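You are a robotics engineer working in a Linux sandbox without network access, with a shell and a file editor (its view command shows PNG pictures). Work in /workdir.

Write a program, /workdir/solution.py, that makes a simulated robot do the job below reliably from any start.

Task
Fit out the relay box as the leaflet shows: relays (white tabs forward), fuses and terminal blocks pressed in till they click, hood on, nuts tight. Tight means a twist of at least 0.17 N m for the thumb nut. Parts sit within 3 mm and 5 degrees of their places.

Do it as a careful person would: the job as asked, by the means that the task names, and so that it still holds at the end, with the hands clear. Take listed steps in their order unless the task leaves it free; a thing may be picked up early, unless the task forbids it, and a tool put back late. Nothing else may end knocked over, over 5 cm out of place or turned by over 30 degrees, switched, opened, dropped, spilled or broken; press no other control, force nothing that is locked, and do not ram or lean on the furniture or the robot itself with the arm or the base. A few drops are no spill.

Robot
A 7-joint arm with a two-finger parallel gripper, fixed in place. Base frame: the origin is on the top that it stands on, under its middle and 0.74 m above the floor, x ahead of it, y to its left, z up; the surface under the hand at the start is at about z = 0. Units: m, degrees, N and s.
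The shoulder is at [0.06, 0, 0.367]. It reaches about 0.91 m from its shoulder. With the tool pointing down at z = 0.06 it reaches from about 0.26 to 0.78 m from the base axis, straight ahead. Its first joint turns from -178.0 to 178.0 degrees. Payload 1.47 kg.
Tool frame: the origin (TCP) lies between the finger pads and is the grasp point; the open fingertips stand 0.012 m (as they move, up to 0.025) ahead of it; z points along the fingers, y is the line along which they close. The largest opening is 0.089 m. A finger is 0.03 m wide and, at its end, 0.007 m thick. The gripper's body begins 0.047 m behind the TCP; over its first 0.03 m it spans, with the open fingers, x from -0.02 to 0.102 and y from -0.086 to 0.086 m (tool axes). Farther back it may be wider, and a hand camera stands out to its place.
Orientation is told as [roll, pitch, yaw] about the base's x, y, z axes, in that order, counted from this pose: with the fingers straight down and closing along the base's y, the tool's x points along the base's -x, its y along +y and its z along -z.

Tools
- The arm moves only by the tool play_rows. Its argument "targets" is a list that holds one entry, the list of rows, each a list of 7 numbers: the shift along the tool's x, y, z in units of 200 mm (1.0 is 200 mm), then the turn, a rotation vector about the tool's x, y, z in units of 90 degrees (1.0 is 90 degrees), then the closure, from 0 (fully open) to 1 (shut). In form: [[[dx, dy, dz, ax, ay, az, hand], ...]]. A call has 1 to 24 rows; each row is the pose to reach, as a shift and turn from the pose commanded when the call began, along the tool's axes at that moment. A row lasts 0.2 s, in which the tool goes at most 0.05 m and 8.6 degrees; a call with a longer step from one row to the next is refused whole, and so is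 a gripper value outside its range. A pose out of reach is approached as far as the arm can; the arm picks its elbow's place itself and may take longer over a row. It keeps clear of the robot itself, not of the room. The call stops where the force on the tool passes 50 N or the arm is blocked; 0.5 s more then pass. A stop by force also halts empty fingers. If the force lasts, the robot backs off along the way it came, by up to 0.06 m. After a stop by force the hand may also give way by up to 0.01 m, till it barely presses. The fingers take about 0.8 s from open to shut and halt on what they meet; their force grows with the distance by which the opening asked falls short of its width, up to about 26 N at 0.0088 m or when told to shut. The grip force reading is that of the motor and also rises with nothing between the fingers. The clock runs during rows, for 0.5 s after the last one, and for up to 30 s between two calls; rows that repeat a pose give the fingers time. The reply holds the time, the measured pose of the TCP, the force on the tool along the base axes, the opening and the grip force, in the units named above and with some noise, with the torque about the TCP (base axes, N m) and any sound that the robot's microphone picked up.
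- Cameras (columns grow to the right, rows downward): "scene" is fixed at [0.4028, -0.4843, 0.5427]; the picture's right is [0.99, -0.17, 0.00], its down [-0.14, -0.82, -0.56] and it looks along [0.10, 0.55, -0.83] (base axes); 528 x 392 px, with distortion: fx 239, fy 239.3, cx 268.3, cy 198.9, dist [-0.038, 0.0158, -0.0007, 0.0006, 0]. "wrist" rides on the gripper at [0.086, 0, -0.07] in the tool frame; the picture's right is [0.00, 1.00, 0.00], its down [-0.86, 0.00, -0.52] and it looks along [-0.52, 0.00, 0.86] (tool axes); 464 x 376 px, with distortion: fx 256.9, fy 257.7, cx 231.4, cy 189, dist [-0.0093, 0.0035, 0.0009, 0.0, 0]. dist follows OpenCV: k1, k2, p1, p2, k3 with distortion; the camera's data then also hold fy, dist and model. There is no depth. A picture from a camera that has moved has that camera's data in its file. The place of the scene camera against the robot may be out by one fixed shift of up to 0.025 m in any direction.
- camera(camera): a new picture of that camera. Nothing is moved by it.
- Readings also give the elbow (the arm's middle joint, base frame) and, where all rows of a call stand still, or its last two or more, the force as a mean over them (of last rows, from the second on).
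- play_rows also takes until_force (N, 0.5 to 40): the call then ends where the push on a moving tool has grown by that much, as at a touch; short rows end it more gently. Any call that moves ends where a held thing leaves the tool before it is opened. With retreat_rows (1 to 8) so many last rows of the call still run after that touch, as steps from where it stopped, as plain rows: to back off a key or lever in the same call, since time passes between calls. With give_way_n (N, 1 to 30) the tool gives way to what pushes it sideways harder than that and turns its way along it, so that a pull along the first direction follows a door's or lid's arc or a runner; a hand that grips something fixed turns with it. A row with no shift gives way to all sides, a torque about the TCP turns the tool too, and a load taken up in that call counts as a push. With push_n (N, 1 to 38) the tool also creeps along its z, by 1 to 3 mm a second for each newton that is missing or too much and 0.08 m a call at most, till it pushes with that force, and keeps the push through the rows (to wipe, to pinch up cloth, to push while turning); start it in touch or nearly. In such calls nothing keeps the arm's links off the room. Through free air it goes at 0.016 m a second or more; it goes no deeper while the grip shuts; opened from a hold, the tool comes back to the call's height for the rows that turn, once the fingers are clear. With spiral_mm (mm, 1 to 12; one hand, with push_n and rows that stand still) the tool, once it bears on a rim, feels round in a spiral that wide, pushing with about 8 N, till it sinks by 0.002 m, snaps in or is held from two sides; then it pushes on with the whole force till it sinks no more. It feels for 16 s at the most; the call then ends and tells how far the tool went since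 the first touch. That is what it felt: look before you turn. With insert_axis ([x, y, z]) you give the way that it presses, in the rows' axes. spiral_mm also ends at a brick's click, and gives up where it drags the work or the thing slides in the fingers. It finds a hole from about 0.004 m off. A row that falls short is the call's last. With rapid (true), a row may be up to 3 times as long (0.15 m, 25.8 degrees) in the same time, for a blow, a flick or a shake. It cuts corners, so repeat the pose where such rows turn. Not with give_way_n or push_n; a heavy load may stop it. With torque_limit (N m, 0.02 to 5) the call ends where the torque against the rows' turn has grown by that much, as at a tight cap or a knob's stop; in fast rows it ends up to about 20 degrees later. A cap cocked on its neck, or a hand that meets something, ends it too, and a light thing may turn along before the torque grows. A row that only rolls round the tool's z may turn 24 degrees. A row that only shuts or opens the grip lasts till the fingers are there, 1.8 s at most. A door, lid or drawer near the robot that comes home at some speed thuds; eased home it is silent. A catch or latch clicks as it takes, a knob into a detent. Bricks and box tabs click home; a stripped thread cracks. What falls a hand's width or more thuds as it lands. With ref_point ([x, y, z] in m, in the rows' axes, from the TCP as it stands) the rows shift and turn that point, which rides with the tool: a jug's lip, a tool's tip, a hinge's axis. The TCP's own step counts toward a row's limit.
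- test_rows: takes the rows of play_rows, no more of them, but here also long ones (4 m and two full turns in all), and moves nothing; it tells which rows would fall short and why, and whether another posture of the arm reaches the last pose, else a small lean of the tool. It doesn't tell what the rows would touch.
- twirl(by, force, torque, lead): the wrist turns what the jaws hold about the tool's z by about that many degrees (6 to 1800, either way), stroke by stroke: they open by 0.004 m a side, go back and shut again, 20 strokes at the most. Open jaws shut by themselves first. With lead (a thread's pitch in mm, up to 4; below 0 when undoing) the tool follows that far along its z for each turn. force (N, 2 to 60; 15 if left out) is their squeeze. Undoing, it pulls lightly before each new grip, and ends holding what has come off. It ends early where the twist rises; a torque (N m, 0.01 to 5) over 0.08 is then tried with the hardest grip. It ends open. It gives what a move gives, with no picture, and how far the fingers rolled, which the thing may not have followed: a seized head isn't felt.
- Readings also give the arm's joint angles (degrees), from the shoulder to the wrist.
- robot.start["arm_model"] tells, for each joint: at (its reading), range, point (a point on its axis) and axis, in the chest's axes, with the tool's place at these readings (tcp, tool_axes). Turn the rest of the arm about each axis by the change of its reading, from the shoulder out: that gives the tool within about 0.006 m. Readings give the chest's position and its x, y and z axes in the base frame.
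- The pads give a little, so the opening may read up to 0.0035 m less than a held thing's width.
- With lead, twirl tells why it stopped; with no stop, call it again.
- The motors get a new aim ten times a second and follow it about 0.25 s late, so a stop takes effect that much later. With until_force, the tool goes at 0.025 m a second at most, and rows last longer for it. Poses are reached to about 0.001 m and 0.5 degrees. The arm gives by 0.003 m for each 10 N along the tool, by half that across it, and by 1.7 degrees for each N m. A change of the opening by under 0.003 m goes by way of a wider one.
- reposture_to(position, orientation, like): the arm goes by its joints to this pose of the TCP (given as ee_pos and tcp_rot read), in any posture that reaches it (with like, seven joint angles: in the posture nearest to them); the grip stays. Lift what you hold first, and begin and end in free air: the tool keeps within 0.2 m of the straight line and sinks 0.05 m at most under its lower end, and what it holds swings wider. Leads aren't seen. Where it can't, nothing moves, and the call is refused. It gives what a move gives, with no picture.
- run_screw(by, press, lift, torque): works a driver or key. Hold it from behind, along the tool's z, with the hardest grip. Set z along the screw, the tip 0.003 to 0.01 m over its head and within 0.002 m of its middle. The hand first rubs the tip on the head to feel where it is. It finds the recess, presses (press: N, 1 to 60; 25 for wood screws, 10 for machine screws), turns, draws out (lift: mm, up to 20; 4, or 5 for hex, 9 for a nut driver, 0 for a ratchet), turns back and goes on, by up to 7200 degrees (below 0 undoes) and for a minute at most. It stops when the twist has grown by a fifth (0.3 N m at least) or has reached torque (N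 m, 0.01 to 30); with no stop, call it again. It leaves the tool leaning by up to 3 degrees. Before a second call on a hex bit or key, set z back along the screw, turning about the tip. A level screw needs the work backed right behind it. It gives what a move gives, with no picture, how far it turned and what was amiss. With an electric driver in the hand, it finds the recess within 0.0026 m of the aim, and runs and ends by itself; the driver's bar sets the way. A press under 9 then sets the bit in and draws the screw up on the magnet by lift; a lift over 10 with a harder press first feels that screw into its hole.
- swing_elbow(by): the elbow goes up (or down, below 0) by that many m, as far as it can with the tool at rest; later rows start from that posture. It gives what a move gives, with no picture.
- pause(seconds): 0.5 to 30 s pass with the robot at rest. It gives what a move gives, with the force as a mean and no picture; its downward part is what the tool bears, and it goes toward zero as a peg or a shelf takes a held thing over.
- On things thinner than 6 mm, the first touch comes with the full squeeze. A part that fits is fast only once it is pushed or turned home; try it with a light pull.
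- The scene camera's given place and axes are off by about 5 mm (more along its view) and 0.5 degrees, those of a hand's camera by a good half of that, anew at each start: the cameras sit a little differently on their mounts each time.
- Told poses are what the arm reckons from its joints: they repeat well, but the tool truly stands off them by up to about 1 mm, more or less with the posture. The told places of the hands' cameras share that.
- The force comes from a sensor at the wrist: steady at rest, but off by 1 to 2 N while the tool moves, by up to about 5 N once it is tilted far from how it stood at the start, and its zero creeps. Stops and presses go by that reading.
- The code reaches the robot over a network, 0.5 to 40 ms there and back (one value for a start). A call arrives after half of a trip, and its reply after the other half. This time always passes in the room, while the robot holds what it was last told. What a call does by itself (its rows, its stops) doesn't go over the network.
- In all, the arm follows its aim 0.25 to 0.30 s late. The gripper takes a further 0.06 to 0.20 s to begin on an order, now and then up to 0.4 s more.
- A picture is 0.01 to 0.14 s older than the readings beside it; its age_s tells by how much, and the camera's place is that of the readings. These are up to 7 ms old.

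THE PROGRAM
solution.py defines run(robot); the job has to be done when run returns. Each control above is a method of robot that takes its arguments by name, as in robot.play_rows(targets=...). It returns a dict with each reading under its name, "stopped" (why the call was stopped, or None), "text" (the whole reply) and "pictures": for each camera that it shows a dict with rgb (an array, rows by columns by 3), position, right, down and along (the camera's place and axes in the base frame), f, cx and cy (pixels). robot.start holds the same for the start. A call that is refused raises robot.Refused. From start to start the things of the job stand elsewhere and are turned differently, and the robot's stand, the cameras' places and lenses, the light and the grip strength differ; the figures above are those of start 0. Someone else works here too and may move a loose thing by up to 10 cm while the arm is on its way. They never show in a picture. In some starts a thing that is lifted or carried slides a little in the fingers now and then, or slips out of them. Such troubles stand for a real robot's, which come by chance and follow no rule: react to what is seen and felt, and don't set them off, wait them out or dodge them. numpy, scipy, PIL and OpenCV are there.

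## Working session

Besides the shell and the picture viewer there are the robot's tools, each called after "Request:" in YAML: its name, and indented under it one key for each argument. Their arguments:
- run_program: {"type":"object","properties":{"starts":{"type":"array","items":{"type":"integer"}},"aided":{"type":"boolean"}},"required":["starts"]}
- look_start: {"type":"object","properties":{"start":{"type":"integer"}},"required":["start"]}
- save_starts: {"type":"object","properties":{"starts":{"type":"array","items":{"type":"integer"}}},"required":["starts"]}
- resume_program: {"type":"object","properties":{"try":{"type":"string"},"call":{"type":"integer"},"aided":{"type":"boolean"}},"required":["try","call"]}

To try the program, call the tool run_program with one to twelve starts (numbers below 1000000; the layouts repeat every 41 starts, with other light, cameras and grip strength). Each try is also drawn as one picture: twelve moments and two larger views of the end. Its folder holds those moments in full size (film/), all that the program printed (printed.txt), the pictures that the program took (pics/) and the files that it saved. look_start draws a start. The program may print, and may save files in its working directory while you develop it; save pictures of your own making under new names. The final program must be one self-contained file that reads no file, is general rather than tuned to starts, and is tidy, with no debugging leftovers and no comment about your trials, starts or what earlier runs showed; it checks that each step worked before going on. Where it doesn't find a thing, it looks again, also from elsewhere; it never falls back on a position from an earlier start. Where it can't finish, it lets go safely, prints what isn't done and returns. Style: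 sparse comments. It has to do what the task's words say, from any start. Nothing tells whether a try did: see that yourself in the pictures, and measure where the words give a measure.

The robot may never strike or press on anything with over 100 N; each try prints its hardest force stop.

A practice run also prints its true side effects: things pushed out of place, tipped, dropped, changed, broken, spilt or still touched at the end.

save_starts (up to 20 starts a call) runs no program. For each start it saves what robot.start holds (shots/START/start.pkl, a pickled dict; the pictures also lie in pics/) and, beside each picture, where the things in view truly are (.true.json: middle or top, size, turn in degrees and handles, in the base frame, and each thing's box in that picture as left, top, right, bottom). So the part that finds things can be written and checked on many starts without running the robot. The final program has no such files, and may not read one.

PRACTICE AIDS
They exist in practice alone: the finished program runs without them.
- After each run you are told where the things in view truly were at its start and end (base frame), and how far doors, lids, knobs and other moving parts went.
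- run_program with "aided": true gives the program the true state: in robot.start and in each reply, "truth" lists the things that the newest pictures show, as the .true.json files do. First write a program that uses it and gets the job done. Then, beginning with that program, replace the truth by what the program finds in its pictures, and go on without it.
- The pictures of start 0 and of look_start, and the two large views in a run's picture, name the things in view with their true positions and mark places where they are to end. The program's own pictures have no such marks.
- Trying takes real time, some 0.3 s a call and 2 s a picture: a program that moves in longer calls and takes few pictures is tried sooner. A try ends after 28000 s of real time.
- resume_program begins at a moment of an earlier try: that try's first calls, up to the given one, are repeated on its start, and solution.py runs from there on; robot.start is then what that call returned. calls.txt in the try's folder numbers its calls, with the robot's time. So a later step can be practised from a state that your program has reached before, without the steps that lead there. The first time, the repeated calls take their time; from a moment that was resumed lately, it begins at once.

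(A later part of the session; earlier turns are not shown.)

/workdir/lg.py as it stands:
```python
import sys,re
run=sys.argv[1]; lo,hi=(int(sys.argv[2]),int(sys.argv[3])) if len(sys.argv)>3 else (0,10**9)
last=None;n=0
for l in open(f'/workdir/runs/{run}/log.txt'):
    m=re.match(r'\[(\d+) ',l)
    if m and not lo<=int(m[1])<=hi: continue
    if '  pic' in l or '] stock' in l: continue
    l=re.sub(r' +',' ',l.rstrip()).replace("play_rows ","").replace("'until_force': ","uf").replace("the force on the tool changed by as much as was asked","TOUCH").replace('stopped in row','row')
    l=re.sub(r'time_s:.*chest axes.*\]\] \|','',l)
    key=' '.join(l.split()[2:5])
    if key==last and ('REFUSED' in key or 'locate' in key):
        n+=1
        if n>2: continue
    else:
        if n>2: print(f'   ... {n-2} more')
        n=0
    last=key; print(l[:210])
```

```bash
cd /workdir; cat src/50_bench.py
```

```text
# ---------------------------------------------------------------- the bench

STOCK = {"hood": 1, "blue": 2, "orange": 2, "green": 4, "red": 1, "yellow": 1, "purple": 1, "black": 2, "white": 1}
SURVEY = ((-260, 60), (-240, -150), (0, -190), (270, -170), (290, 60))
OUTSKIRTS = ((-380, -100), (-150, -300), (100, -330), (400, -250), (430, 80), (250, 190), (-300, 170), (0, 110))
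BEYOND = Boxes.of((-3000, 3000, -3000, -435, -1, 0), (-3000, 3000, 335, 500, -1, 60))
PALE = FIXTURE.solid + LABEL + BRACKETS
LOOKALIKES = {"white": PALE, "black": PALE, "hood": FIXTURE.solid[1:], "green": FIXTURE.solid[9:13],
              "yellow": FIXTURE.solid[-4:], "orange": FIXTURE.solid[-4:]}


class Part:
    """`pose` is None while the part is held or lost; `last` is where it was last known to be, `grasped` the tool's pose then."""

    def __init__(self, colour):
        self.colour, self.kind = colour, KINDS[colour][0]
        self.pose = self.last = self.seat = self.missed = self.grasped = None
        self.doubt, self.turns, self.shunned, self.misfits = 0, 0, [], []

    def __str__(self):
        name = self.kind.name
        return "hood" if self.kind is HOOD else f"{name}-way block" if self.kind in BLOCKS else f"{self.colour} {name}"

    def put(self, pose, doubt=0.0):
        self.pose, self.last, self.doubt = pose, pose[:3, 3], doubt

    def solid(self):
        return self.kind.shape.solid.at(self.pose).grown(self.doubt)


class Bench:
    """What is known of the things, and ways to look at them; `vain` holds places where a part was sought in vain."""

    def __init__(self, robot):
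        self.robot, self.arm = robot, Arm(robot)
        self.camera = inv(self.arm.pose) @ told_pose(robot.start["pictures"]["wrist"])
        self.parts = [Part(colour) for colour, count in STOCK.items() for _ in range(count)]
        self.box = self.grey = self.clutter = None
        self.room = TABLE
        self.vain = {colour: [] for colour in STOCK}

    def at(self, *mm):
        return apply(self.box, np.array(mm) * MM)

    def obstacles(self, *without):
        placed = [part.solid() for part in self.parts if part.pose is not None and part not in without]
        return sum(placed, self.room + STAND + COLUMN)

    def snap(self):
        reply = self.robot.camera(camera="wrist")
        return View(reply["pictures"]["wrist"], self.arm.pose, self.camera, self.arm.width)

    def look(self, target, distance, elevation=70, unlike=(), without=()):
        """Takes a picture of a point, from another side than the views `unlike` if it can."""
        arm, obstacles, camera = self.arm, self.obstacles(), self.camera
        azimuth, down, far = np.array(list(product(range(0, 360, 20), (20, 32, 45, 59, 75, 90), (1, 1.3, 1.7, 2.2)))).T
        tools = turn("z", azimuth) @ turn("y", down - 59) @ DOWN
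        axes = tools[:, :3, :3] @ camera[:3, 2]
        eyes = target - axes * distance * far[:, None]
        tools[:, :3, 3] = eyes - tools[:, :3, :3] @ camera[:3, 3]
        cost = 9 * (far - 1) + ((down - elevation) / 14) ** 2
        for view in unlike:
            cost += 6 * np.exp(-(1 - axes @ unit(target - view.eye)) / 0.2)
        for aside in ((0, 0, 0), (0.012, 0, 0), (-0.012, 0, 0), (0, 0.012, 0), (0, -0.012, 0)):
            cost += 6 * self.obstacles(*without).hide(eyes, target + aside - axes * 0.02)
        postures, effort = arm.chain.solve(tools, arm.joints, 1)
        cost += effort
        clear = (i for i in np.argsort(cost)[:120] if cost[i] < np.inf and arm.chain.gap(postures[i], obstacles) > 0.012
                 and hand(WIDEST, 0).gap(tools[i], obstacles + LOW, 0.03)[0] > 0.016)
        for i in islice(clear, 15):
            try:
                arm.travel(tools[i], postures[i], obstacles)
                arm.grip(WIDEST)
                return self.snap()
            except Trouble:
                if arm.stopped:
                    raise
        raise Trouble("no place to look from")

    def assume_full(self, height):
        """Keeps out of the room in which the parts, not yet found, may lie."""
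        self.room = (TABLE + NEIGHBOURS + LEAFLET.grown([0.05, 0, 0]).at(EASEL)
                     + Boxes.of((-420, 460, -280, 200, 0, height))).at(self.box)

    def find_fixture(self):
        """Finds the box, calibrates the wrist camera on it and takes stock of the parts."""
        arm, pictures = self.arm, self.robot.start["pictures"]
        views = [View(pictures["scene"]), View(pictures["wrist"], arm.pose, self.camera, arm.width)]
        arm.grip(WIDEST)
        for bearing in (0, 60, 120, -60, -120, 170):
            score, self.box = find_board(views)
            if score > 0.3:
                self.assume_full(90)
                view = self.look(self.at(0, 0, 90), 0.24, 80)
                self.camera = camera_by_fingers(view)
                view.T = view.tool @ self.camera
                score, box = find_box(view, self.box)
                if score > 0.4:
                    break
                views.append(view)
            aloft = turn("z", bearing) @ shift(0.35, 0, 0.42) @ DOWN
            arm.travel(aloft, arm.chain.solve(aloft, arm.joints, 1)[0][0], self.obstacles())
            views.append(self.snap())
        else:
            raise Trouble("the relay box was not found")
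        self.box, views = box, [view]
        self.assume_full(88)
        for elevation in (55, 75, 55):
            views.append(self.look(self.at(60, 0, 65), 0.23, elevation, views))
        self.box, self.camera = calibrate(views, self.box, self.camera)
        views += self.survey(80)
        self.box, self.camera = calibrate(views, self.box, self.camera)
        self.take_stock(views)

    def take_stock(self, views):
        board = FLOORS[1:2].at(self.box)
        self.grey = np.median(np.concatenate([v.tints[teal(v) & v.covered(board)] for v in views]), 0) - [0, 0.22, 0.06]
        beside = NEIGHBOURS.at(self.box) + find_leaflet(views, self.box)
        self.room = (FLOORS + BRACKETS + FIXTURE.solid[1:]).at(self.box) + beside
        self.clutter = beside + BEYOND.at(self.box) + STAND + COLUMN
        self.spot(views)

    def survey(self, elevation, spots=SURVEY):
        spots = sorted(spots, key=lambda p: heading(self.at(*p, 0) - self.arm.chain.points[0]))
        if norm(self.at(*spots[0], 0) - self.arm.pose[:3, 3]) > norm(self.at(*spots[-1], 0) - self.arm.pose[:3, 3]):
            spots.reverse()
        return [self.look(self.at(*p, 20), 0.33, elevation) for p in spots]

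    def floors(self, part):
        hood = self.parts[0]
        return FLOORS.at(self.box) + (Boxes.of() if hood is part or hood.pose is None else hood.solid()[1:])

    def aloft(self, part, points):
        """Whether points lie over the box or the hood."""
        floors = self.floors(part)[2:]
        return (np.abs(floors.local(points)) < floors.half)[..., :2].all(-1).any(-1)

    def maps(self, views, part, aloft=False):
        """The evidence for a part, blank wherever something else is known to be."""
        lookalikes = LOOKALIKES.get(part.colour, Boxes.of())
        known = self.clutter + (Boxes.of() if aloft and lookalikes is PALE else lookalikes).at(self.box).grown(1.5 * MM)
        for other in self.parts:
            if other is not part and other.pose is not None and not (aloft and part.kind is NUT and other.kind in PLUGS):
                solid = other.solid().grown(1.5 * MM)
                known += solid[:1] if other.kind is HOOD and (aloft or part.colour in HUES) else solid
        return [evidence(view, part.colour, self.grey) * ~view.covered(known)[..., None] for view in views]

    def locate(self, part, views, centre):
        """Seeks a part about a point; gives the quality, kind and pose."""
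        maps, floors, others = self.maps(views, part, self.aloft(part, centre)), self.floors(part), self.obstacles(part)
        taken = [other.kind for other in self.parts if other.seat is not None and other.colour == "green"]
        found = []
        for _ in range(3):
            found += [(*search(views, maps, kind, centre, floors, others), kind) for kind in KINDS[part.colour] if kind not in taken]
            pose, _, quality, kind = max(found, key=lambda one: one[1] - 0.4 * part.misfits.count(one[3]))
            if quality < 0.15 or norm(pose[:3, 3] - centre) < (0.012 if quality > 0.6 else 0.006):
                break
            centre = pose[:3, 3]
        return quality, kind, pose

    def candidates(self, views, part, aloft):
        """Points where the views show a patch of the part's colour, each with the nearest of those views."""
        maps = [values[..., 0] for values in self.maps(views, part, aloft)]
        heights = (75,) if part.kind is HOOD else (36, 50, 64, 82) if aloft else (8, 18, 32)
        plans = [plan_view(views, maps, self.box @ shift(0.05, -0.08, 0), 0.48, 0.003, height * MM) for height in heights]
        score = np.array([cv2.GaussianBlur(plan, (0, 0), 1.3) - np.maximum(cv2.blur(plan, (27, 27)) + 0.4, 0)
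                          for plan, _ in plans]).ravel()
        points = np.array([points for _, points in plans]).reshape(-1, 3)
        score *= self.aloft(part, points) == aloft
        for _ in range(5):
            if score.max() < 0.15:
                break
            centre = points[score.argmax()]
            score[norm((points - centre)[:, :2]) < 0.025] = 0
            near = [view for view, values in zip(views, maps) if sample(cv2.blur(values * view.free, (5, 5)), view.project(centre)) > 0]
            if near:
                yield centre, sorted(near, key=lambda view: norm(view.eye - centre))[:3]

    def sightings(self, views, part):
        """Poses at which the views seem to show a part, each with its rank; once lifted, it may lie on the box or hood."""
        for aloft in (False, True)[:1 + (part.grasped is not None)]:
            for centre, near in self.candidates(views, part, aloft):
                quality, kind, pose = self.locate(part, near, centre)
                quality -= 0.1 * sum(norm(pose[:3, 3] - point) < 0.035 for point in self.vain[part.colour])
                rank = quality - 0.15 * (len(near) == 1) - 0.08 * (aloft and part.colour not in HUES)
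                if quality > (0.25 if part.last is None else 0.33):
                    yield rank, kind, pose
                if rank > 0.56:
                    return

    def spot(self, views, parts=None):
        """Seeks the lost parts in the views."""
        for part in parts or self.parts:
            found = list(self.sightings(views, part)) if part.pose is None else []
            if found:
                _, part.kind, pose = max(found, key=lambda sighting: sighting[0])
                part.put(pose, 3 * MM)

    def recover(self, part):
        """Seeks a lost part: about where it was, then all over the table and from other sides."""
        views = []
        for elevation in (80, 60) if part.last is not None else ():
            views.append(self.look(part.last * [1, 1, 0], 0.28, elevation, views))
        for elevation, spots in ((0, ()), (80, SURVEY), (55, SURVEY), (70, OUTSKIRTS)):
            views += self.survey(elevation, spots) if spots else []
            if views:
                self.spot(views[-9:])
            if part.pose is not None:
                return
        raise Trouble("it was not found")

    def shown(self, part, views, pose):
        """How well the colours bear out a pose, from -1 to 1; None where too little of the part is in sight."""
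        maps = self.maps(views, part, self.aloft(part, pose[:3, 3]))
        gained, known, _ = cover(views, maps, part.kind, pose[None])[:, 0]
        return gained / known if known > 80 * len(views) else None

    def inspect(self, part):
        """Looks closely at a loose part, and makes sure of those that lie around it."""
        for attempt in range(4):
            if part.pose is None:
                self.recover(part)
            centre, views = part.last, []
            for elevation in (70, 48, 60):
                views.append(self.look(centre, 0.25 if part.kind is HOOD else 0.17, elevation, views, [part]))
                if len(views) > 1:
                    quality, kind, pose = self.locate(part, views, centre)
                    if not 0.2 < quality < 0.52:
                        break
            if quality > (0.45, 0.4, 0.33, 0.33)[attempt] and (norm(pose[:3, 3] - centre) < 0.02 or attempt == 3):
                part.kind = kind
                part.put(pose, 0.5 * MM)
                break
            self.vain[part.colour] += [centre] * int(quality < 0.3)
            part.pose = None
            self.spot(views, [part])
        else:
            raise Trouble("it could not be made out")
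        for other in self.parts:
            if other is part or other.pose is None or other.seat is not None:
                continue
            way = other.solid().distance(part.last).min()
            shown = self.shown(other, views, other.pose) if way < 0.2 else None
            if shown is not None and (shown < 0.1 or other.doubt > MM and way < 0.045):
                quality, kind, pose = self.locate(other, views, other.last)
                if quality > 0.45:
                    other.kind = kind
                    other.put(pose, MM)
                elif shown < -0.3 and quality < 0.25:
                    other.pose = None
                    self.spot(views, [other])
```

```bash
cd /workdir; cat src/70_job.py
```

```text
# ---------------------------------------------------------------- the job

RELAYS = ("blue", "orange", "orange", "blue")
FUSES = ("red", "yellow", "purple", "white")
HOOD_TOP = 75
PINS = 8 * MM
TWIST, TIGHT = 0.25, 0.19
NUT_TURNS = 5


class Fitter(Bench):
    """Handles the parts."""

    def seats(self, part):
        """The free places of a part in the box, as the leaflet shows them, in the frame of the box."""
        if part.kind is HOOD:
            places = [(0, STUDS[0][1], HOOD_TOP)]
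        elif part.kind is NUT:
            places = [(*stud, HOOD_TOP + 4) for stud in STUDS]
        elif part.kind in BLOCKS:
            places = [(HEADER_X[part.kind.name], HEADER_Y, SOCKET_TOP)]
        else:
            row, y = (RELAYS, RELAY_Y) if part.kind is RELAY else (FUSES, FUSE_Y)
            places = [(x, y, SOCKET_TOP) for x, colour in zip(SOCKET_X, row) if colour == part.colour]
        poses = [shift(np.array(place) * MM + part.kind.half[2] * UP) for place in places]
        return [pose for pose in poses if all(p.seat is None or apart(p.seat, pose)[0] > 0.008 for p in self.parts)]

    def moves(self, part, tables, pose, goals):
        return moves(self.arm.chain, tables, pose, goals, self.obstacles(part), part.shunned)

    def to_seat(self, part, pose, seats=None):
        goals = [goal for seat in seats or self.seats(part) for goal in twins(part.kind, self.box @ seat)]
        return next(self.moves(part, square_grasps(part.kind, True), pose, goals), None)

    def stud_of(self, part):
        """The seat of the stud on which a nut sits, if it does."""
        for seat in self.seats(part) if part.kind is NUT else ():
            way = (part.pose - self.box @ seat)[:3, 3]
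            if norm(way[:2]) < 3 * MM and way[2] < 7.5 * MM and lean(part.pose) < 15:
                return seat

    def free_spots(self, part, count):
        """Level places with room around them, at an easy reach."""
        grid = np.array(list(product(range(-380, 421, 20), range(-340, 121, 20), [40]))) * MM
        x, y, _ = np.abs(grid / MM - [*BOARD[:2], 0]).T
        grid = apply(self.box, grid[np.abs(np.maximum(x - BOARD[2] / 2, y - BOARD[3] / 2)) > 35])
        room = (self.obstacles(part)[2:] + LABEL.at(self.box)).distance(grid - 0.025 * UP).min(1)
        reach = norm((grid - self.arm.chain.points[0])[:, :2])
        cost = 25 * np.maximum(0.13 - room, 0) + 10 * np.abs(reach - 0.44) + 1.5 * norm(grid - part.last) + 9 * (room < 0.045)
        spots = []
        for _ in range(count):
            spots.append(grid[cost.argmin()])
            cost[norm(grid - spots[-1]) < 0.09] = np.inf
        return spots

    def stands(self, part):
        """Upright poses from which a part can go into the box: its nests or, for a nut, the table."""
        kind = part.kind
        if kind in (NUT, HOOD):
            poses = settled(kind, shift(self.free_spots(part, 2)), FLOORS.at(self.box))
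        else:
            poses = [self.box @ shift(x * MM, y * MM, NEST_TOP * MM + kind.half[2]) for x, y, *_ in NESTS[kind.name]]
        others = self.obstacles(part)[len(self.room.T) if kind in PLUGS else 2:]
        poses = [goal for pose in poses if kind.shape.solid.gap(pose, others)[0] > 4 * MM
                 for goal in twins(FUSE if kind is RELAY else kind, pose)]
        return [pose for pose in poses if kind is NUT or self.to_seat(part, pose)]

    def plan(self, part):
        """The next move for a part, and where it leads: to its seat, to a stand or onto the table."""
        kind, direct = part.kind, self.to_seat(part, part.pose)
        if direct and direct.cost < 16:
            return direct, "seat"
        stands, square = self.stands(part), square_grasps(kind, False)
        move = next(self.moves(part, square, part.pose, stands), None)
        if direct and (not move or direct.cost < move.cost + 6):
            return direct, "seat"
        if move and move.cost < 15:
            return move, "stand"
        floors = FLOORS.at(self.box)
        places = np.array([shift(spot) @ turn("z", yaw) for spot in self.free_spots(part, 2) for yaw in range(0, 360, 45)])
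        sides = [turn("y", 90), turn("y", -90)] + [turn("x", 90), turn("x", -90)] * (kind in (RELAY, *BLOCKS))
        rests = settled(kind, np.concatenate([places @ side for side in sides]), floors)
        as_it_lies = grounded(kind, places @ shift(-part.pose[:3, 3]) @ part.pose, floors)
        best = move.cost - 3 if move else np.inf, move, "stand"
        for tables, goals, where in ((square, rests, "table"), (rough_grasps(kind, part.pose), as_it_lies, "anyhow")):
            tried = set()
            for aside in self.moves(part, tables, part.pose, goals):
                if aside.goal.tobytes() not in tried and len(tried) < 10 and best[0] > 12:
                    tried.add(aside.goal.tobytes())
                    onward = next(self.moves(part, square, settled(kind, aside.goal[None], floors)[0], stands), None)
                    cost = max(onward.cost if onward else 30 + lean(aside.goal) / 20, aside.cost + 4 * (where == "anyhow"))
                    best = min(best, (cost, aside, where), key=lambda choice: choice[0])
                elif len(tried) == 10 or best[0] <= 12:
                    break
            if best[0] < 14:
                break
        if best[1] is None:
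            raise Trouble("no way to grasp it")
        return best[1:]

    def confirm(self, part):
        """A last look at a part, from just before the grasp; gives its pose."""
        view, shape = self.snap(), part.kind.shape
        pose = fit([view], shape, part.pose, (4, 3, 2, 2), (5e-4, 5e-4, 1e-5, 1e-4, 1e-4, 0.01), part.pose)[0]
        shown = self.shown(part, [view], pose)
        if shown is not None and support([view], shape, pose)[0] + 0.3 * shown < 0.42:
            again = part.missed is not None and norm(part.missed - part.last) < 0.003
            part.missed = part.last
            if not again:
                raise Mishap("it is no longer where it was")
            return part.pose
        return pose

    def grasp(self, part, move):
        """Takes hold of a part; gives its pose in the tool frame."""
        arm = self.arm
        arm.grip(move.opening)
        arm.travel(backed(part.pose @ move.grasp), move.first, self.obstacles())
        pose = self.confirm(part)
        tool = pose @ move.grasp
        arm.line(backed(tool, 0.025), 0.01)
        arm.line(tool, 0.004, settle=2, until_force=4)
        if apart(arm.pose, tool)[0] > 0.0025:
            arm.line(backed(arm.aim), 0.01)
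            raise Trouble("the fingers met something")
        if arm.stopped:
            arm.line(raised(arm.aim, 0.7 * MM))
        arm.grip(0)
        held = inv(arm.pose) @ pose
        held[1, 3] = inv(move.grasp)[1, 3]
        if not (0.005 if move.rough else move.width - 0.005) < arm.width < move.width + 0.003:
            self.let_go(move.opening)
            raise Trouble("the grasp missed")
        return held

    def take(self, part, move):
        arm, held = self.arm, self.grasp(part, move)
        load = part.kind.shape.solid.at(held)
        part.pose, part.grasped, arm.load = None, arm.aim, load.grown(MM + 0.006 * move.rough)
        for pose in way_out(arm.aim, hand(arm.width) + load, self.obstacles()[2:]):
            arm.line(pose, 0.008, until_force=7)
            caught = arm.stopped and "changed by" in arm.stopped
            self.check_hold()
            if caught:
                raise Trouble("it caught on something")
        return held

    def holding(self):
        return len(self.arm.load.T) > 0 and self.arm.closure == 1 and self.arm.width > 0.004

    def check_hold(self):
        if self.arm.stopped and self.holding():
            self.arm.call("pause", seconds=0.8)
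        if not self.holding():
            raise Mishap("it slipped out of the fingers")

    def let_go(self, opening):
        arm = self.arm
        arm.grip(opening)
        arm.load = Boxes.of()
        arm.line(backed(arm.aim), 0.01)

    def in_hand(self, part, held):
        """Looks whether a part has slid down or turned between the fingers; gives its pose in the tool frame."""
        self.check_hold()
        if part.kind is HOOD:
            return held
        view, kind = self.snap(), part.kind
        view.T = self.camera
        ray, down = unit(held[:3, 3] - view.eye), unit(-self.arm.pose[2, :3] * [1, 0, 1])
        across = np.cross(ray, [0, 1, 0])
        slid = shift(np.arange(-6, 12.1, 0.5)[:, None] * MM * (down if abs(down @ across) > 0.5 else across)) @ held
        steps = np.array(list(product(range(-6, 7, 3), [0], range(-6, 10, 3), [0], range(-32, 33, 8), [0])))
        starts = moved(np.repeat(held[None], len(steps), 0), steps * np.repeat([MM, np.pi / 180], 3))
        turned = fit([view], kind.shape, starts, (5, 4, 3, 2, 1.5), (0.001, 0.0003, 0.001, 0.01, 0.04, 0.005), starts)
        poses = np.concatenate([slid, turned])
        gained, _, total = cover([view], [evidence(view, part.colour, self.grey)], kind, poses)
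        way, angle = apart(poses, held)
        weight = 0 if part.colour == "white" else 0.5  # in the shade of the hand, white is no guide
        merit = support([view], kind.shape, poses) + weight * gained / (total.max() + 50) - way * 15 - angle / 250
        merit[len(slid):] -= 0.42
        best = merit.argmax()
        return held if way[best] < 1.8 * MM and angle[best] < 4 else poses[best]

    def lower(self, part, goal, held, height):
        """Brings a held part to a height over its goal."""
        arm = self.arm
        arm.load = part.kind.shape.solid.at(held).grown(MM)
        arm.line(raised(goal @ inv(held), height + 0.012), 0.01)
        self.check_hold()
        arm.line(raised(goal @ inv(held), height), 0.003, settle=1, until_force=3)

    def proud(self, goal, held):
        return (self.arm.pose @ held)[2, 3] - goal[2, 3]

    def feel_in(self, force):
        """Feels a held part into its hole, and pushes."""
        arm = self.arm
        arm.play([arm.aim] * 3, push_n=force, spiral_mm=4, insert_axis=(-arm.aim[2, :3]).tolist())

    def set_down(self, part, move, held):
        arm = self.arm
        self.lower(part, move.goal, held, 0.004 + 0.008 * move.rough)
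        if not arm.stopped:
            arm.line(raised(move.goal @ inv(held), -0.002), 0.001, until_force=2)
        part.put(settled(part.kind, (arm.pose @ held)[None], FLOORS.at(self.box))[0], 3 * MM)
        self.let_go(move.opening)

    def slip_on(self, part, goal, held, rim, sunk):
        """Lowers a held part into a nest or over a stud, till it is less than `sunk` over its goal.

        Where it bears on the rim instead, it feels round.
        """
        arm = self.arm
        for attempt in range(3):
            self.lower(part, goal, held, rim + 4 * MM)
            if not arm.stopped:
                arm.line(raised(goal @ inv(held), -3 * MM), 0.002, until_force=3)
            self.check_hold()
            if self.proud(goal, held) > sunk:
                self.feel_in(5)
                sunk += MM * ("two sides" in str(arm.stopped))
            if self.proud(goal, held) < sunk and norm((arm.pose @ held - goal)[:2, 3]) < 5 * MM:
                return
            arm.line(raised(arm.aim, 0.025), 0.01)
            held = self.in_hand(part, held)
        raise Trouble("it would not go on")

    def plug_in(self, part, move, held):
        """Presses a held part into its socket till it clicks."""
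        arm = self.arm
        for force in (25, 30, 35):
            arm.heard = ""
            self.lower(part, move.goal, held, PINS + 2 * MM)
            self.check_hold()
            self.feel_in(force)
            if "snap" in arm.heard:
                self.fitted(part, move.goal)
                return self.let_go(move.opening)
            entered = self.proud(move.goal, held) < PINS / 2
            arm.line(raised(arm.aim, 0.025), 0.005, until_force=15)
            held = self.in_hand(part, held)
        part.misfits += [] if entered else [part.kind]
        raise Trouble("it would not click in")

    def screw_on(self, part, move, held):
        self.slip_on(part, move.goal, held, (STUD_TOP - HOOD_TOP) * MM, 7 * MM)
        self.arm.load, part.turns = Boxes.of(), 0
        self.tighten(part, move)

    def tighten(self, part, move):
        """Runs a held nut down its stud till it is tight, and lets go."""
        arm = self.arm
        part.put(move.goal, 3 * MM)
        for _ in range(6):
            arm.call("twirl", by=1800, force=15, torque=TWIST, lead=1.0)
            arm.aim, arm.closure = arm.pose.copy(), 1 - arm.width / WIDEST
            part.turns += (arm.reply.get("fingers rolled") or 0) / 360
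            if arm.stopped:
                break
        told = re.search(r"at about ([\d.]+) N m", str(arm.stopped))
        torque = float(told[1]) if told else TWIST * ("rose to the torque" in str(arm.stopped))
        self.let_go(move.opening + 0.004)
        if torque < TIGHT or part.turns < NUT_TURNS:
            raise Trouble(f"it is not tight after {part.turns:.1f} turns, at {torque} N m")
        self.fitted(part, move.goal)

    def retighten(self, part, seat):
        """Goes on with a nut that sits on its stud."""
        move = self.to_seat(part, self.box @ seat, [seat])
        if move is None:
            raise Trouble("no way to grasp it")
        if (part.pose - move.goal)[2, 3] < 1.2 * MM:
            part.turns = NUT_TURNS
        part.put(shift(0, 0, max((part.pose - move.goal)[2, 3], 0)) @ self.box @ seat)
        self.grasp(part, move)
        self.tighten(part, move)

    def fitted(self, part, pose):
        part.put(pose)
        part.seat = inv(self.box) @ pose

    def place(self, part, move, where, held):
        clear = 0.06 if part.kind is HOOD else BACK
        self.arm.travel(raised(move.goal @ inv(held), clear), move.second, self.obstacles())
        self.check_hold()
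        if not move.rough:
            held = self.in_hand(part, held)
        if where == "seat" and part.kind is HOOD:
            self.slip_on(part, move.goal, held, (STUD_TOP - HOOD_TOP + 4) * MM, 6.5 * MM)
            self.fitted(part, move.goal)
            self.let_go(move.opening)
        elif where == "seat":
            (self.screw_on if part.kind is NUT else self.plug_in)(part, move, held)
        elif where == "stand" and part.kind in PLUGS:
            self.slip_on(part, move.goal, held, PINS, 5.5 * MM)
            part.put(move.goal, MM)
            self.let_go(move.opening)
        else:
            self.set_down(part, move, held)

    def handle(self, part):
        """Takes a part one move nearer to its seat; tells whether its pose is then known."""
        stud = self.stud_of(part)
        if stud is not None:
            return self.retighten(part, stud)
        move, where = self.plan(part)
        tool = part.pose @ move.grasp
        try:
            held = self.take(part, move)
            tool = move.goal @ move.grasp
            self.place(part, move, where, held)
        except Trouble as trouble:
            if not isinstance(trouble, Mishap):
                part.shunned.append(tool)
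            raise
        return where == "stand" and part.kind in PLUGS

    def put_aside(self, part):
        """Lays a held part down at a free spot, the way up that it lay."""
        arm, obstacles = self.arm, self.obstacles()
        tools = np.array([shift(*spot[:2], 0) @ turn("z", yaw) @ shift(-part.grasped[:3, 3] * [1, 1, 0]) @ part.grasped
                          for spot in self.free_spots(part, 2) for yaw in range(0, 360, 30)])
        postures, cost = arm.chain.solve(tools, arm.joints, 2)
        room = np.minimum(arm.chain.gap(postures, obstacles), (hand(WIDEST, 0) + arm.load).gap(tools, obstacles[2:]))
        cost += 50 * (room < 0.008)
        for i in np.argsort(cost)[:4]:
            with suppress(Trouble):
                above = raised(tools[i], 0.06)
                arm.travel(above, arm.chain.solve(above, postures[i], 10)[0][0], obstacles)
                break
        if self.holding():
            arm.line(raised(arm.aim, -arm.aim[2, 3]), 0.004, until_force=3)
        part.last = (arm.pose @ arm.load.T[0])[:3, 3]
        self.let_go(arm.width + 0.012)

    def abandon(self, part):
        """Leaves the hand empty and clear, after a step went wrong."""
        arm = self.arm
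        if len(arm.load.T):
            part.last = (arm.pose @ arm.load.T[0])[:3, 3]
            arm.call("pause", seconds=1)
        if self.holding():
            self.put_aside(part)
        arm.load = Boxes.of()
        if hand(arm.width).gap(arm.aim, self.obstacles(), 0.02)[0] < 0.01:
            arm.line(lifted(arm.aim), 0.008, until_force=8)

    def install(self, part):
        known, failures = False, 0
        for _ in range(12):
            try:
                if not known:
                    self.inspect(part)
                known = self.handle(part)
            except Trouble as trouble:
                print(f"{part}: {trouble}")
                known, failures = False, failures + 1
                self.abandon(part)
            if part.seat is not None or failures == 4:
                return

    def work(self):
        self.find_fixture()
        for part in self.parts:
            if part.pose is None or part.colour == "white":
                with suppress(Trouble):
                    self.inspect(part)
        for kinds in ([RELAY], [FUSE], BLOCKS, [HOOD], [NUT]):
            parts = [part for part in self.parts if part.kind in kinds]
            for part in parts * 2:
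                if part.seat is None:
                    self.install(part)
            if any(part.seat is None for part in parts):
                return

    def withdraw(self):
        arm = self.arm
        if self.holding():
            self.abandon(next(part for part in self.parts if part.pose is None))
        arm.line(raised(arm.aim, max(0.2 - arm.aim[2, 3], 0)), 0.02, until_force=8)


def run(robot):
    fitter = Fitter(robot)
    for step in (fitter.work, fitter.withdraw):
        try:
            step()
        except Trouble as trouble:
            print(f"Stopped: {trouble}")
    undone = [str(part) for part in fitter.parts if part.seat is None]
    print(f"Not fitted: {', '.join(undone)}" if undone else "The relay box is fitted out.")
```

```bash
cd /workdir; cat src/40_vision.py
```

```text
# ---------------------------------------------------------------- pictures

def told_pose(picture):
    T = shift(picture["position"])
    T[:3, :3] = Rotation.from_matrix(np.array([picture[k] for k in ("right", "down", "along")]).T).as_matrix()
    return T


class View:
    """A picture with its camera's pose T; `free` marks the pixels that the hand leaves free."""

    def __init__(self, picture, tool=None, camera=None, width=WIDEST):
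        self.image = picture["rgb"].astype(np.float32)
        self.focal = np.array([picture["f"], picture.get("fy", picture["f"])])
        self.centre = np.array([picture["cx"], picture["cy"]])
        self.dist = np.array(picture.get("dist", np.zeros(5)), float)
        self.tool, self.T = tool, told_pose(picture) if tool is None else tool @ camera
        r, g, b = np.log(cv2.GaussianBlur(self.image, (0, 0), 0.7) + 6).transpose(2, 0, 1)
        self.tints = np.dstack([(r + g + b) / 3, g - r, b - g])
        self.free = np.zeros(self.image.shape[:2], np.uint8)
        self.free[3:-3, 3:-3] = 1
        if tool is not None:
            self.free[-24:] = 0
            self.paint(self.free, fingers(width).at(tool), 0)

    @property
    def eye(self):
        return self.T[:3, 3]

    def project(self, points):
        local = (points - self.eye) @ self.T[:3, :3]
        z = np.maximum(local[..., 2], 1e-3)
        x, y, k = local[..., 0] / z, local[..., 1] / z, self.dist
        r = np.minimum(x * x + y * y, 3)
        g = 1 + r * (k[0] + r * (k[1] + r * k[4]))
        uv = np.stack([x * g + 2 * k[2] * x * y + k[3] * r, y * g + 2 * k[3] * x * y + k[2] * r], -1)
        return np.where(local[..., 2:] > 1e-3, np.clip(uv * self.focal + self.centre, -3000, 3000), -3000)

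    def rays(self, uv):
        K = np.array([[self.focal[0], 0, self.centre[0]], [0, self.focal[1], self.centre[1]], [0, 0, 1]])
        xy = cv2.undistortPoints(np.array(uv, float).reshape(-1, 1, 2), K, self.dist).reshape(-1, 2)
        return unit(np.c_[xy, np.ones(len(xy))] @ self.T[:3, :3].T)

    def paint(self, mask, boxes, value):
        for corners in boxes.corners():
            local = (corners - self.eye) @ self.T[:3, :3]
            front, back = local[local[:, 2] > 0.01], local[local[:, 2] <= 0.01][:, None]
            if len(front):
                cuts = front + (back - front) * ((front[:, 2] - 0.01) / (front[:, 2] - back[..., 2]))[..., None]
                local = np.concatenate([front, cuts.reshape(-1, 3)])
                uv = local[:, :2] / local[:, 2:] * self.focal + self.centre
                cv2.fillConvexPoly(mask, cv2.convexHull((uv * 4).astype(np.int32)), value, shift=2)
        return mask

    def covered(self, boxes):
        return self.paint(np.zeros_like(self.free), boxes, 1) > 0

    def seen(self, shape, poses):
        """The shape's points in view: index of pose and of point, place in space and in the picture."""
        R, t = poses[:, :3, :3], poses[:, :3, 3]
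        k, i = shape.visible(np.einsum("ki,kij->kj", self.eye - t, R))
        X = np.einsum("nij,nj->ni", R[k], shape.points[i]) + t[k]
        uv = self.project(X)
        keep = (sample(self.free, uv, cv2.INTER_NEAREST) > 0) | (shape is FINGERTIPS)
        return k[keep], i[keep], X[keep], uv[keep]

    def edges(self, shape, poses, reach):
        """Seeks the shape's edges within `reach` pixels, for each pose.

        Gives the pose's index, the point, its miss in pixels, the gradient of that and the edge's strength.
        """
        k, i, X, uv = self.seen(shape, poses)
        along = unit(self.project(X + np.einsum("nij,nj->ni", poses[k, :3, :3], shape.tangents[i]) * 1e-4) - uv)
        across = along[:, ::-1] * [-1, 1]
        steps = np.arange(-reach - 1, reach + 1.01, 0.5)
        line = uv[:, None] + steps[:, None] * across[:, None]
        profile = sum(sample(self.image, line + s * along[:, None], cv2.INTER_CUBIC) for s in (-0.7, 0.7)) / 2
        slope, steps = norm(profile[:, 2:] - profile[:, :-2]), steps[1:-1]
        peak = (slope[:, 1:-1] >= slope[:, 2:]) & (slope[:, 1:-1] > slope[:, :-2])
        merit = peak * np.sqrt(slope[:, 1:-1]) * np.exp(-(steps[1:-1] / reach) ** 2)
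        j, n = merit.argmax(1) + 1, np.arange(len(k))
        a, b, c = slope[n, j - 1], slope[n, j], slope[n, j + 1]
        miss = steps[j] + 0.5 * np.clip(0.5 * (a - c) / np.minimum(a - 2 * b + c, -1e-6), -1, 1)
        local = (X - self.eye) @ self.T[:3, :3]
        g = across * self.focal / local[:, 2:]
        g = np.c_[g, -(g * local[:, :2]).sum(1) / local[:, 2]] @ self.T[:3, :3].T
        return k, X, miss, g, peak.any(1) * np.clip((b - 3) / 12, 0, 1)


def sample(image, uv, how=cv2.INTER_LINEAR):
    flat = np.reshape(uv, (-1, 2))
    grid = np.zeros((len(flat) // 1024 + 1, 1024, 2), np.float32)
    grid.reshape(-1, 2)[:len(flat)] = flat
    values = cv2.remap(image, grid, None, how).reshape(-1, *image.shape[2:])
    return values[:len(flat)].reshape(np.shape(uv)[:-1] + image.shape[2:])


def twist(T, X, g):
    """Turns gradients by the points X into gradients by a step of their pose T."""
    return np.concatenate([g, np.cross(X - T[..., :3, 3], g)], -1)


def trust(miss, strength, reach):
    return strength / (1 + (miss / (0.2 * reach)) ** 2)


def fit(views, shape, poses, reaches, slack, anchor=None):
    """Moves each pose onto the edges in the views.

    `slack` (six numbers) says how far a pose may stray: in each step, or from the anchor if there is one.
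    """
    poses = np.reshape(poses, (-1, 4, 4))
    stiff = np.diag(1 / np.square(slack))
    for reach in reaches:
        found = [view.edges(shape, poses, reach) for view in views]
        k, X, miss, g, strength = (np.concatenate(column) for column in zip(*found))
        J, step = twist(poses[k], X, g), np.zeros((len(poses), 6))
        pull = 0 if anchor is None else motion(poses, anchor) @ stiff
        member = (k == np.arange(len(poses))[:, None]).astype(float)
        for scale in (2, 1):
            w = trust(miss - (J * step[k]).sum(1), strength, reach * scale) / (0.4 * reach) ** 2
            H = (member @ (w[:, None, None] * J[:, :, None] * J[:, None]).reshape(-1, 36)).reshape(-1, 6, 6)
            step = np.linalg.solve(H + stiff, (member @ ((w * miss)[:, None] * J) + pull)[..., None])[..., 0]
        poses = moved(poses, step)
    return poses


def support(views, shape, poses):
    """The share of the shape's edges that the views bear out, for each pose."""
    poses = np.reshape(poses, (-1, 4, 4))
    k, _, miss, _, strength = (np.concatenate(c) for c in zip(*[v.edges(shape, poses, 2) for v in views]))
    return np.bincount(k, strength * np.exp(-(miss / 0.8) ** 2), len(poses)) / (np.bincount(k, None, len(poses)) + 5)


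def camera_by_fingers(view):
    """The wrist camera's pose in the tool frame, from where it sees the open fingers."""
    starts = view.tool @ shift(4 * MM * np.array(list(product((-1, 0, 1), repeat=3))))
    tools = fit([view], FINGERTIPS, starts, (7, 6, 4, 3, 2, 1.5), (0.003, 0.003, 0.003, 1e-5, 1e-5, 1e-5))
    return inv(tools[support([view], FINGERTIPS, tools).argmax()]) @ view.T


def calibrate(views, box, camera):
    """Fits the pose of the box and the camera's pose on the hand to views from several sides."""
    count, first = len(views), camera
    slack = [0.02, 0.02, 0.001, 0.002, 0.002, 0.1] + [0.001] * 3 + [0.005] * 3 + [0.0004] * 3 * count
    stiff, jitter = np.diag(1 / np.square(slack)), np.zeros((count, 3))
    for reach in (4, 3, 3, 2, 2, 1.5):
        rows = []
        for n, view in enumerate(views):
            tool = shift(jitter[n]) @ view.tool
            view.T = tool @ camera
            for shape, pose in ((FIXTURE, box), (FINGERTIPS, tool)):
                _, X, miss, g, strength = view.edges(shape, pose[None], reach)
                J = np.zeros((len(X), len(slack)))
                J[:, 6:12] = -(twist(view.T, X, g).reshape(-1, 3) @ view.T[:3, :3]).reshape(-1, 6)
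                if shape is FIXTURE:
                    J[:, :6], J[:, 12 + 3 * n:15 + 3 * n] = twist(box, X, g), -g
                rows.append((J, miss, strength if shape is FIXTURE else strength / 10))
        J, miss, strength = (np.concatenate(column) for column in zip(*rows))
        pull = stiff @ np.r_[motion(box, level(box, 0)), offset(camera, first), -jitter.ravel()]
        step = np.zeros(len(slack))
        for scale in (3, 2, 1):
            w = trust(miss - J @ step, strength, reach * scale) / (0.5 * reach) ** 2
            step = np.linalg.solve((J.T * w) @ J + stiff, (J.T * w) @ miss + pull)
        box, camera, jitter = moved(box, step[:6]), camera @ nudge(step[6:12]), jitter + step[12:].reshape(-1, 3)
    for n, view in enumerate(views):
        view.T = shift(jitter[n]) @ view.tool @ camera
    return box, camera


def plan_view(views, maps, frame, half, step, height):
    """The views' maps (0 where they tell nothing), averaged over a level square about a frame."""
    line = np.arange(-half, half + step / 2, step)
    points = apply(frame, np.stack([*np.meshgrid(line, line), np.full((len(line),) * 2, height)], -1))
    layers = np.array([sample(values * view.free, view.project(points)) for view, values in zip(views, maps)])
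    return (layers.sum(0) / ((layers != 0).sum(0) + 0.5)).astype(np.float32), points


def match(views, maps, frame, half, step, height, pattern, yaws):
    """The level pose near a frame at which a pattern (a function of x and y in mm) fits the maps best."""
    plan, _ = plan_view(views, maps, frame, half, step, height)
    middle, best = len(plan) // 2, (-np.inf, None)
    reach = int(pattern.reach * MM / step)
    x, y = np.meshgrid(*[np.arange(-reach, reach + 1) * step / MM] * 2)
    for yaw in yaws:
        c, s = np.cos(np.radians(yaw)), np.sin(np.radians(yaw))
        kernel = pattern(c * x + s * y, c * y - s * x).astype(np.float32)
        score = cv2.filter2D(plan, -1, kernel, borderType=cv2.BORDER_CONSTANT) / np.abs(kernel).sum()
        row, column = np.unravel_index(score.argmax(), score.shape)
        if score.max() > best[0]:
            best = score.max(), frame @ shift((column - middle) * step, (row - middle) * step, 0) @ turn("z", yaw)
    return best


class Pattern:
    """A sum of rectangles (x, y, width, depth, value)."""

    def __init__(self, *rectangles):
        self.rectangles = rectangles
        self.reach = max(np.hypot(abs(x) + a / 2, abs(y) + b / 2) for x, y, a, b, _ in rectangles)

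    def __call__(self, u, v):
        return sum(value * ((np.abs(u - x) < a / 2) & (np.abs(v - y) < b / 2)) for x, y, a, b, value in self.rectangles)


def teal(view):
    light, green, blue = view.tints.transpose(2, 0, 1)
    return (green > 0.12) & (green < 0.55) & (blue > -0.04) & (blue < 0.22) & (light > 3.6)


def find_board(views):
    """The frame of the box, from the teal board that it stands on; the front of the board faces the robot."""
    maps = []
    for view in views:
        light, green, blue = view.tints.transpose(2, 0, 1)
        table = (green < 0) & (blue < -0.1) & (light > 4.3)
        maps.append(teal(view) - table.astype(np.float32))
    outline = Pattern((0, 0, *BOARD[2:], 1.5), (0, 0, BOARD[2] + 80, BOARD[3] + 80, -0.5))
    score, board = match(views, maps, np.eye(4), 1.1, 0.008, BOARD_TOP * MM, outline, np.arange(0, 180, 1.5))
    if inv(board)[1, 3] > 0:
        board = board @ turn("z", 180)
    return score, board @ shift(-BOARD[0] * MM, -BOARD[1] * MM, 0)


def find_box(view, near):
    """The frame of the box, from its dark sockets and green headers."""
    light = np.log(view.image[..., 2] + 6)
    dark = np.clip(cv2.GaussianBlur(light, (0, 0), 12) - light, -0.4, 0.4)
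    sockets = Pattern(*[(*o.mean(0), *np.ptp(o, axis=0), 4) for o, *_ in SOCKETS], (0, 0, 200, 140, -1))
    box = match([view], [dark], near, 0.25, 0.002, 0.033, sockets, np.r_[-12:12.1:1, 168:192.1:1])[1]
    box = fit([view], FIXTURE, box, (4, 3, 3, 2, 2), (0.01, 0.01, 0.003, 1e-4, 1e-4, 0.05))[0]
    return support([view], FIXTURE, box)[0], box


def find_leaflet(views, box):
    """The room that the leaflet takes up, from where its paper ends against the table."""
    shifts = np.arange(-70, 71, 2.0)
    x, y, out = np.meshgrid(shifts, np.arange(10, 120, 8.0), [-7, -4, 4, 7], indexing="ij")
    score = np.zeros(len(shifts))
    for view, side in product(views, (-1, 1)):
        uv = view.project(apply(box @ EASEL, np.stack([x + side * (210 + out), y, 0 * x], -1) * MM))
        paper = sample(view.tints, uv) @ [0.3, -1, 1]
        step = np.clip(paper[..., :2].min(-1) - paper[..., 2:].max(-1), 0, 0.1)
        score += (step * sample(view.free, uv, cv2.INTER_NEAREST).all(-1)).sum(1)
    if score.max() < 1.5:
        return LEAFLET.grown([0.05, 0, 0]).at(box @ EASEL)
    return LEAFLET.at(box @ shift(shifts[score.argmax()] * MM, 0, 0) @ EASEL)


HUES = {"red": (183, 22, 0.15), "orange": (230, 24, 0.2), "yellow": (270, 16, 0.2), "green": (325, 28, 0.12),
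        "blue": (50, 22, 0.14), "purple": (127, 30, 0.08)}


def ramp(x, a, b):
    return np.clip((x - a) / (b - a), 0, 1)


def evidence(view, colour, grey):
    """For each pixel, from -1 to 1: whether it shows a body of this colour, bare metal, or a white tab."""
    light, a, b = (view.tints - np.float32(grey)).transpose(2, 0, 1)
    chroma = np.hypot(a, b)
    plain = np.maximum(ramp(np.hypot(a, b + 0.015), 0.12, 0.06), ramp(view.image.min(-1), 235, 248))
    if colour in HUES:
        hue, spread, least = HUES[colour]
        off = np.abs((np.degrees(np.arctan2(b, a)) - hue + 180) % 360 - 180)
        body = ramp(off, spread + 5, spread - 5) * ramp(chroma, least, least + 0.12)
        body = cv2.morphologyEx(body, cv2.MORPH_CLOSE, np.ones((5, 5)))
        body = np.maximum(body, 0.4 * ramp(chroma, 0.3, 0.15) * ramp(light, 0.5, 0.6))
    elif colour == "white":
        body = plain * ramp(light, -0.35, -0.05)
    else:
        body = ramp(chroma - 0.08 * ramp(light, -1, -1.5), 0.12, 0.07) * ramp(light, 0.3, -0.1)
    metal = plain * ramp(light, -0.9, -0.5)
    tab = ramp(chroma, 0.4, 0.12) * ramp(light, -0.5, -0.1)
    return (2 * np.dstack([body, metal, tab]) - 1).astype(np.float32)


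def cover(views, maps, kind, poses):
    """How much of a part's surface (mm2) the colours bear out at each pose, how much they tell of, and how much is in view."""
    sums = np.zeros((3, len(poses)))
    for view, values in zip(views, maps):
        k, i, X, uv = view.seen(kind.skin, poses)
        facing = (np.einsum("nij,nj->ni", poses[k, :3, :3], kind.skin.left[i]) * unit(view.eye - X)).sum(1)
        area = kind.area[i] * facing * np.array([1, 1.5, 3])[kind.paint[i]]
        value = sample(values, uv)[np.arange(len(k)), kind.paint[i]]
        sums += [np.bincount(k, area * weight, len(poses)) for weight in (value, np.abs(value), 1)]
    return sums


def posed(rotations):
    return nudge(np.c_[np.zeros((len(rotations), 3)), rotations.as_rotvec()])


CUBE = posed(Rotation.create_group("O"))
SQUARE = (turn("z", np.arange(0, 90, 15))[:, None] @ CUBE).reshape(-1, 4, 4)
ASKEW = posed(Rotation.random(400, 0))
LOOSE = (0.004, 0.004, 0.004, 0.15, 0.15, 0.15)
RESTING = (0.01, 0.01, 0.0007, 0.004, 0.004, 0.3)


def grounded(kind, poses, floors):
    """The poses, lowered or raised till the part touches a floor."""
    corners = kind.corners @ poses[:, :3, :3].swapaxes(1, 2) + poses[:, None, :3, 3]
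    over = (np.abs(floors.local(corners)) < floors.half - 2 * MM)[..., :2].all(-1)
    depth = np.where(over, floors.T[:, 2, 3] + floors.half[:, 2], 0).max(-1) - corners[..., 2]
    return shift(depth.max(1)[:, None] * UP) @ poses


def settled(kind, poses, floors):
    """The poses tipped onto the nearest side that the part can rest on, and set down."""
    normals = np.einsum("kij,fj->kfi", poses[:, :3, :3], kind.rests[:, :3])
    down = normals[np.arange(len(poses)), normals[..., 2].argmin(1)]
    tip = unit(np.cross(down, -UP)) * np.arccos(np.minimum(-down[:, 2:], 1))
    return grounded(kind, moved(poses, np.c_[0 * tip, tip]), floors)


def search(views, maps, kind, centre, floors, others):
    """The pose near a point at which a part explains the views best, with its merit and its quality (up to 1)."""
    random = np.random.default_rng(0)

    def shaken(poses, count, way, angle):
        steps = random.normal(size=(len(poses) * count, 6)) * np.repeat([way * MM, np.radians(angle)], 3)
        steps[::count] = 0
        return moved(np.repeat(poses, count, 0), steps)

    def climb(poses, place):
        scores = cover(views, maps, kind, poses)[0]
        for keep, count, way, angle in ((100, 4, 4, 5), (60, 6, 3, 7), (36, 8, 2, 6), (20, 10, 1.2, 4)):
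            poses = place(shaken(poses[np.argsort(-scores)[:keep]], count, way, angle))
            scores = cover(views, maps, kind, poses)[0].reshape(-1, count)
            poses, scores = poses[np.arange(len(scores)) * count + scores.argmax(1)], scores.max(1)
        return poses

    def rest(poses):
        return settled(kind, poses, floors)

    def judge(loose, resting, reaches):
        poses = np.concatenate([fit(views, kind.shape, loose, reaches, LOOSE),
                                fit(views, kind.shape, resting, reaches, RESTING, resting)])
        gained, known, total = cover(views, maps, kind, poses)
        edges = support(views, kind.shape, poses)
        doubt = (ramp(kind.shape.solid.gap(poses, floors + others), 1.5 * MM, 8 * MM)
                 + ramp(kind.shape.solid.gap(poses, floors), -1.5 * MM, -8 * MM))
        merit = gained / len(views) / 400 + 2 * edges - doubt + 0.15 * (np.arange(len(poses)) >= len(loose))
        quality = np.sqrt(np.maximum(gained, 0) / (0.7 * known + 0.3 * total + 50) * edges) - doubt / 2
        order = np.argsort(-merit)
        return poses[order], merit[order], quality[order]

    resting = climb(rest(shift(centre) @ (turn("z", np.arange(0, 180, 4)) if kind is HOOD else SQUARE)), rest)
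    loose = resting[:1] if kind is HOOD else climb(shift(centre) @ ASKEW, lambda poses: poses)
    poses, merit, quality = judge(loose, resting, (4, 3, 2))
    if kind is not HOOD:
        flipped = np.concatenate([poses[0] @ CUBE, poses[1:5]])
        poses, merit, quality = judge(flipped, rest(flipped), (4, 3, 2))
    poses = np.concatenate([shaken(poses[:1], 8, 0.8, 4), shaken(poses[1:4], 2, 0.8, 4)])
    poses, merit, quality = judge(poses, rest(poses), (3, 2, 1.5, 1.5))
    return poses[0], merit[0], quality[0]
```

```bash
cd /workdir; export OMP_NUM_THREADS=1 OPENBLAS_NUM_THREADS=1; python lg.py 024_start175 | cut -c1-200 | grep -n -i -E "white|stock|not|could" | head -80; cat t_crop.py; cat rd.py
```

```text
1:[25 69s] locate white fuse q0.00 [376.9 134.7 24.1] lean 72 2 from 11
2:[29 75s] locate white fuse q0.70 [374.6 133.4 13.1] lean 87 2 from 8
3:[34 84s] locate white fuse q0.00 [371.1 131.5 23.7] lean 72 2 from 11
70:[192 351s] locate white fuse q0.28 [ -24.1 -156.7 16.8] lean 63 2 from 8
71:[192 351s] locate white fuse q0.33 [ 15.1 -153.9 18.8] lean 63 2 from 12
72:[192 351s] locate white fuse q0.57 [ -4.7 -144.8 25.6] lean 38 1 from 8
135:[327 588s] shown white fuse -1.0 s0.08 [0. 0. 0. 0. 0. 0.]
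136:[327 588s] locate white fuse q0.00 [ -8.9 -155.8 13.2] lean 90 2 from 17
137:[327 588s] locate white fuse q0.49 [378.9 136.9 18.9] lean 180 1 from 14
138:[327 588s] locate white fuse q0.20 [338.6 100.2 27.5] lean 106 1 from 10
159:[379 672s] locate white fuse q0.73 [374.4 133.7 13.2] lean 87 1 from 5
160:[379 672s] locate white fuse q0.61 [ 26.5 -153.7 20. ] lean 92 1 from 8
161:[379 672s] locate white fuse q0.43 [ -10.2 -160. 16.5] lean 63 2 from 2
163:[428 772s] PRINT white fuse: it could not be made out
164:[432 779s] locate white fuse q0.37 [ 8.3 -153.6 13.9] lean 90 1 from 11
165:[432 779s] locate white fuse q0.53 [ -26. -153. 22.8] lean 55 1 from 9
166:[432 779s] locate white fuse q0.36 [ 46. -154.8 13. ] lean 87 1 from 9
168:[517 969s] PRINT white fuse: it could not be made out
169:[531 989s] locate white fuse q0.72 [374.4 134. 13.1] lean 87 1 from 6
170:[531 989s] locate white fuse q0.33 [ -6. -154.6 13.4] lean 87 2 from 11
171:[531 989s] locate white fuse q0.38 [ 22.9 -153.9 17.1] lean 63 1 from 9
173:[557 1039s] PRINT white fuse: it was not found
174:[571 1064s] locate white fuse q0.85 [374.4 133.2 13.5] lean 87 1 from 14
175:[571 1064s] locate white fuse q0.85 [374.4 133.2 13.6] lean 87 1 from 14
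176:[571 1064s] locate white fuse q0.34 [ -51.4 -156.7 12.8] lean 87 3 from 11
178:[597 1116s] PRINT white fuse: it was not found
179:[601 1133s] locate white fuse q0.43 [ -12.3 -154.5 24.4] lean 6 1 from 8
180:[611 1149s] locate white fuse q0.88 [374.3 133.4 13.5] lean 87 1 from 6
181:[611 1149s] locate white fuse q0.40 [ -50.7 -160.9 16.8] lean 63 3 from 7
183:[637 1199s] PRINT white fuse: it was not found
184:[651 1228s] locate white fuse q0.89 [374.5 133. 13.5] lean 87 1 from 6
185:[651 1228s] locate white fuse q0.31 [ -1.7 -158.7 16. ] lean 63 3 from 6
186:[651 1228s] locate white fuse q0.34 [ -52.5 -158.5 16.4] lean 63 3 from 8
188:[677 1271s] PRINT white fuse: it was not found
189:[681 1285s] locate white fuse q0.42 [ -11.2 -161.1 17.1] lean 63 1 from 7
190:[691 1298s] locate white fuse q0.88 [374.2 133.2 13.5] lean 87 1 from 5
191:[691 1298s] locate white fuse q0.39 [ -39.7 -161. 17. ] lean 63 3 from 10
193:[717 1345s] PRINT white fuse: it was not found
194:[731 1370s] locate white fuse q0.85 [374.3 133.6 13.8] lean 90 1 from 6
195:[731 1370s] locate white fuse q0.37 [ -11.5 -161.9 15.9] lean 64 3 from 8
196:[731 1370s] locate white fuse q0.28 [ -41.8 -158.7 14.3] lean 87 3 from 7
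198:[757 1424s] PRINT white fuse: it was not found
200:[758 1433s] PRINT Not fitted: hood, 4-way block, 6-way block, 3-way block, 5-way block, black nut, black nut, white fuse
201:[758 1433s] END cpu 488 ['hood', '4-way block', '6-way block', '3-way block', '5-way block', 'black nut', 'black nut', 'white fuse']
from rd import *
# t_crop.py RUN x,y,z half lo hi : crops about a point (box mm) of the views between two calls
d=load(sys.argv[1]); c=np.array(list(map(float,sys.argv[2].split(',')))); h=int(sys.argv[3]); lo,hi=map(int,sys.argv[4:6]); st=d['stock'][0]; ims=[];L=[]
for p in d['view']:
    if not lo<=p['call']<=hi: continue
    p['camera']=st['camera']; v=view(p); u=v.project(apply(st['box'],c*MM))
    if not (0<u[0]<464 and 0<u[1]<350): continue
    s=125/h; A=np.array([[s,0,-(u[0]-h)*s],[0,s,-(u[1]-h)*s]],float)
    ims.append(cv2.warpAffine(np.clip(v.image,0,255).astype(np.uint8)[:,:,::-1].copy(),A,(250,250),flags=cv2.INTER_CUBIC)); L.append(p['call'])
mont(ims[:15],'v/'+(sys.argv[6] if len(sys.argv)>6 else 'm')+'.png',5,1,L[:15])
from lib import *
def load(run):
    f=open(f'/workdir/runs/{run}/data.pkl','rb'); out=dict(view=[],plan=[],held=[],stock=[],rep=[])
    while True:
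        try: k,v=pickle.load(f)
        except Exception: break
        out[k].append(v)
    return out
def view(p,tool=True):
    p['rgb']=cv2.imdecode(np.frombuffer(p['png'],np.uint8),1)
    return View(p,p['tool'] if tool else np.eye(4),p['camera'],p['width'])
KN={k.name:k for ks in KINDS.values() for k in ks}
class A: pass
def fitter(d,state):
    st=d['stock'][0]; b=Fitter.__new__(Fitter); b.box=state['box']; b.room=Boxes(*st['room']); b.clutter=Boxes(*st['clutter']); b.grey=st['grey']; b.camera=st["camera"]; b.parts=[]; b.vain={c:[] for c in STOCK}
    b.arm=Arm.__new__(Arm); b.arm.chain=Chain(st['model'],np.array([0,0,.367])); b.arm.load=Boxes.of()
    for c,k,T,doubt,seat in state['parts']:
        p=Part(c); p.kind=KN[k]; p.seat=seat; b.parts.append(p)
        if T is not None: p.put(T,doubt)
    return b
```

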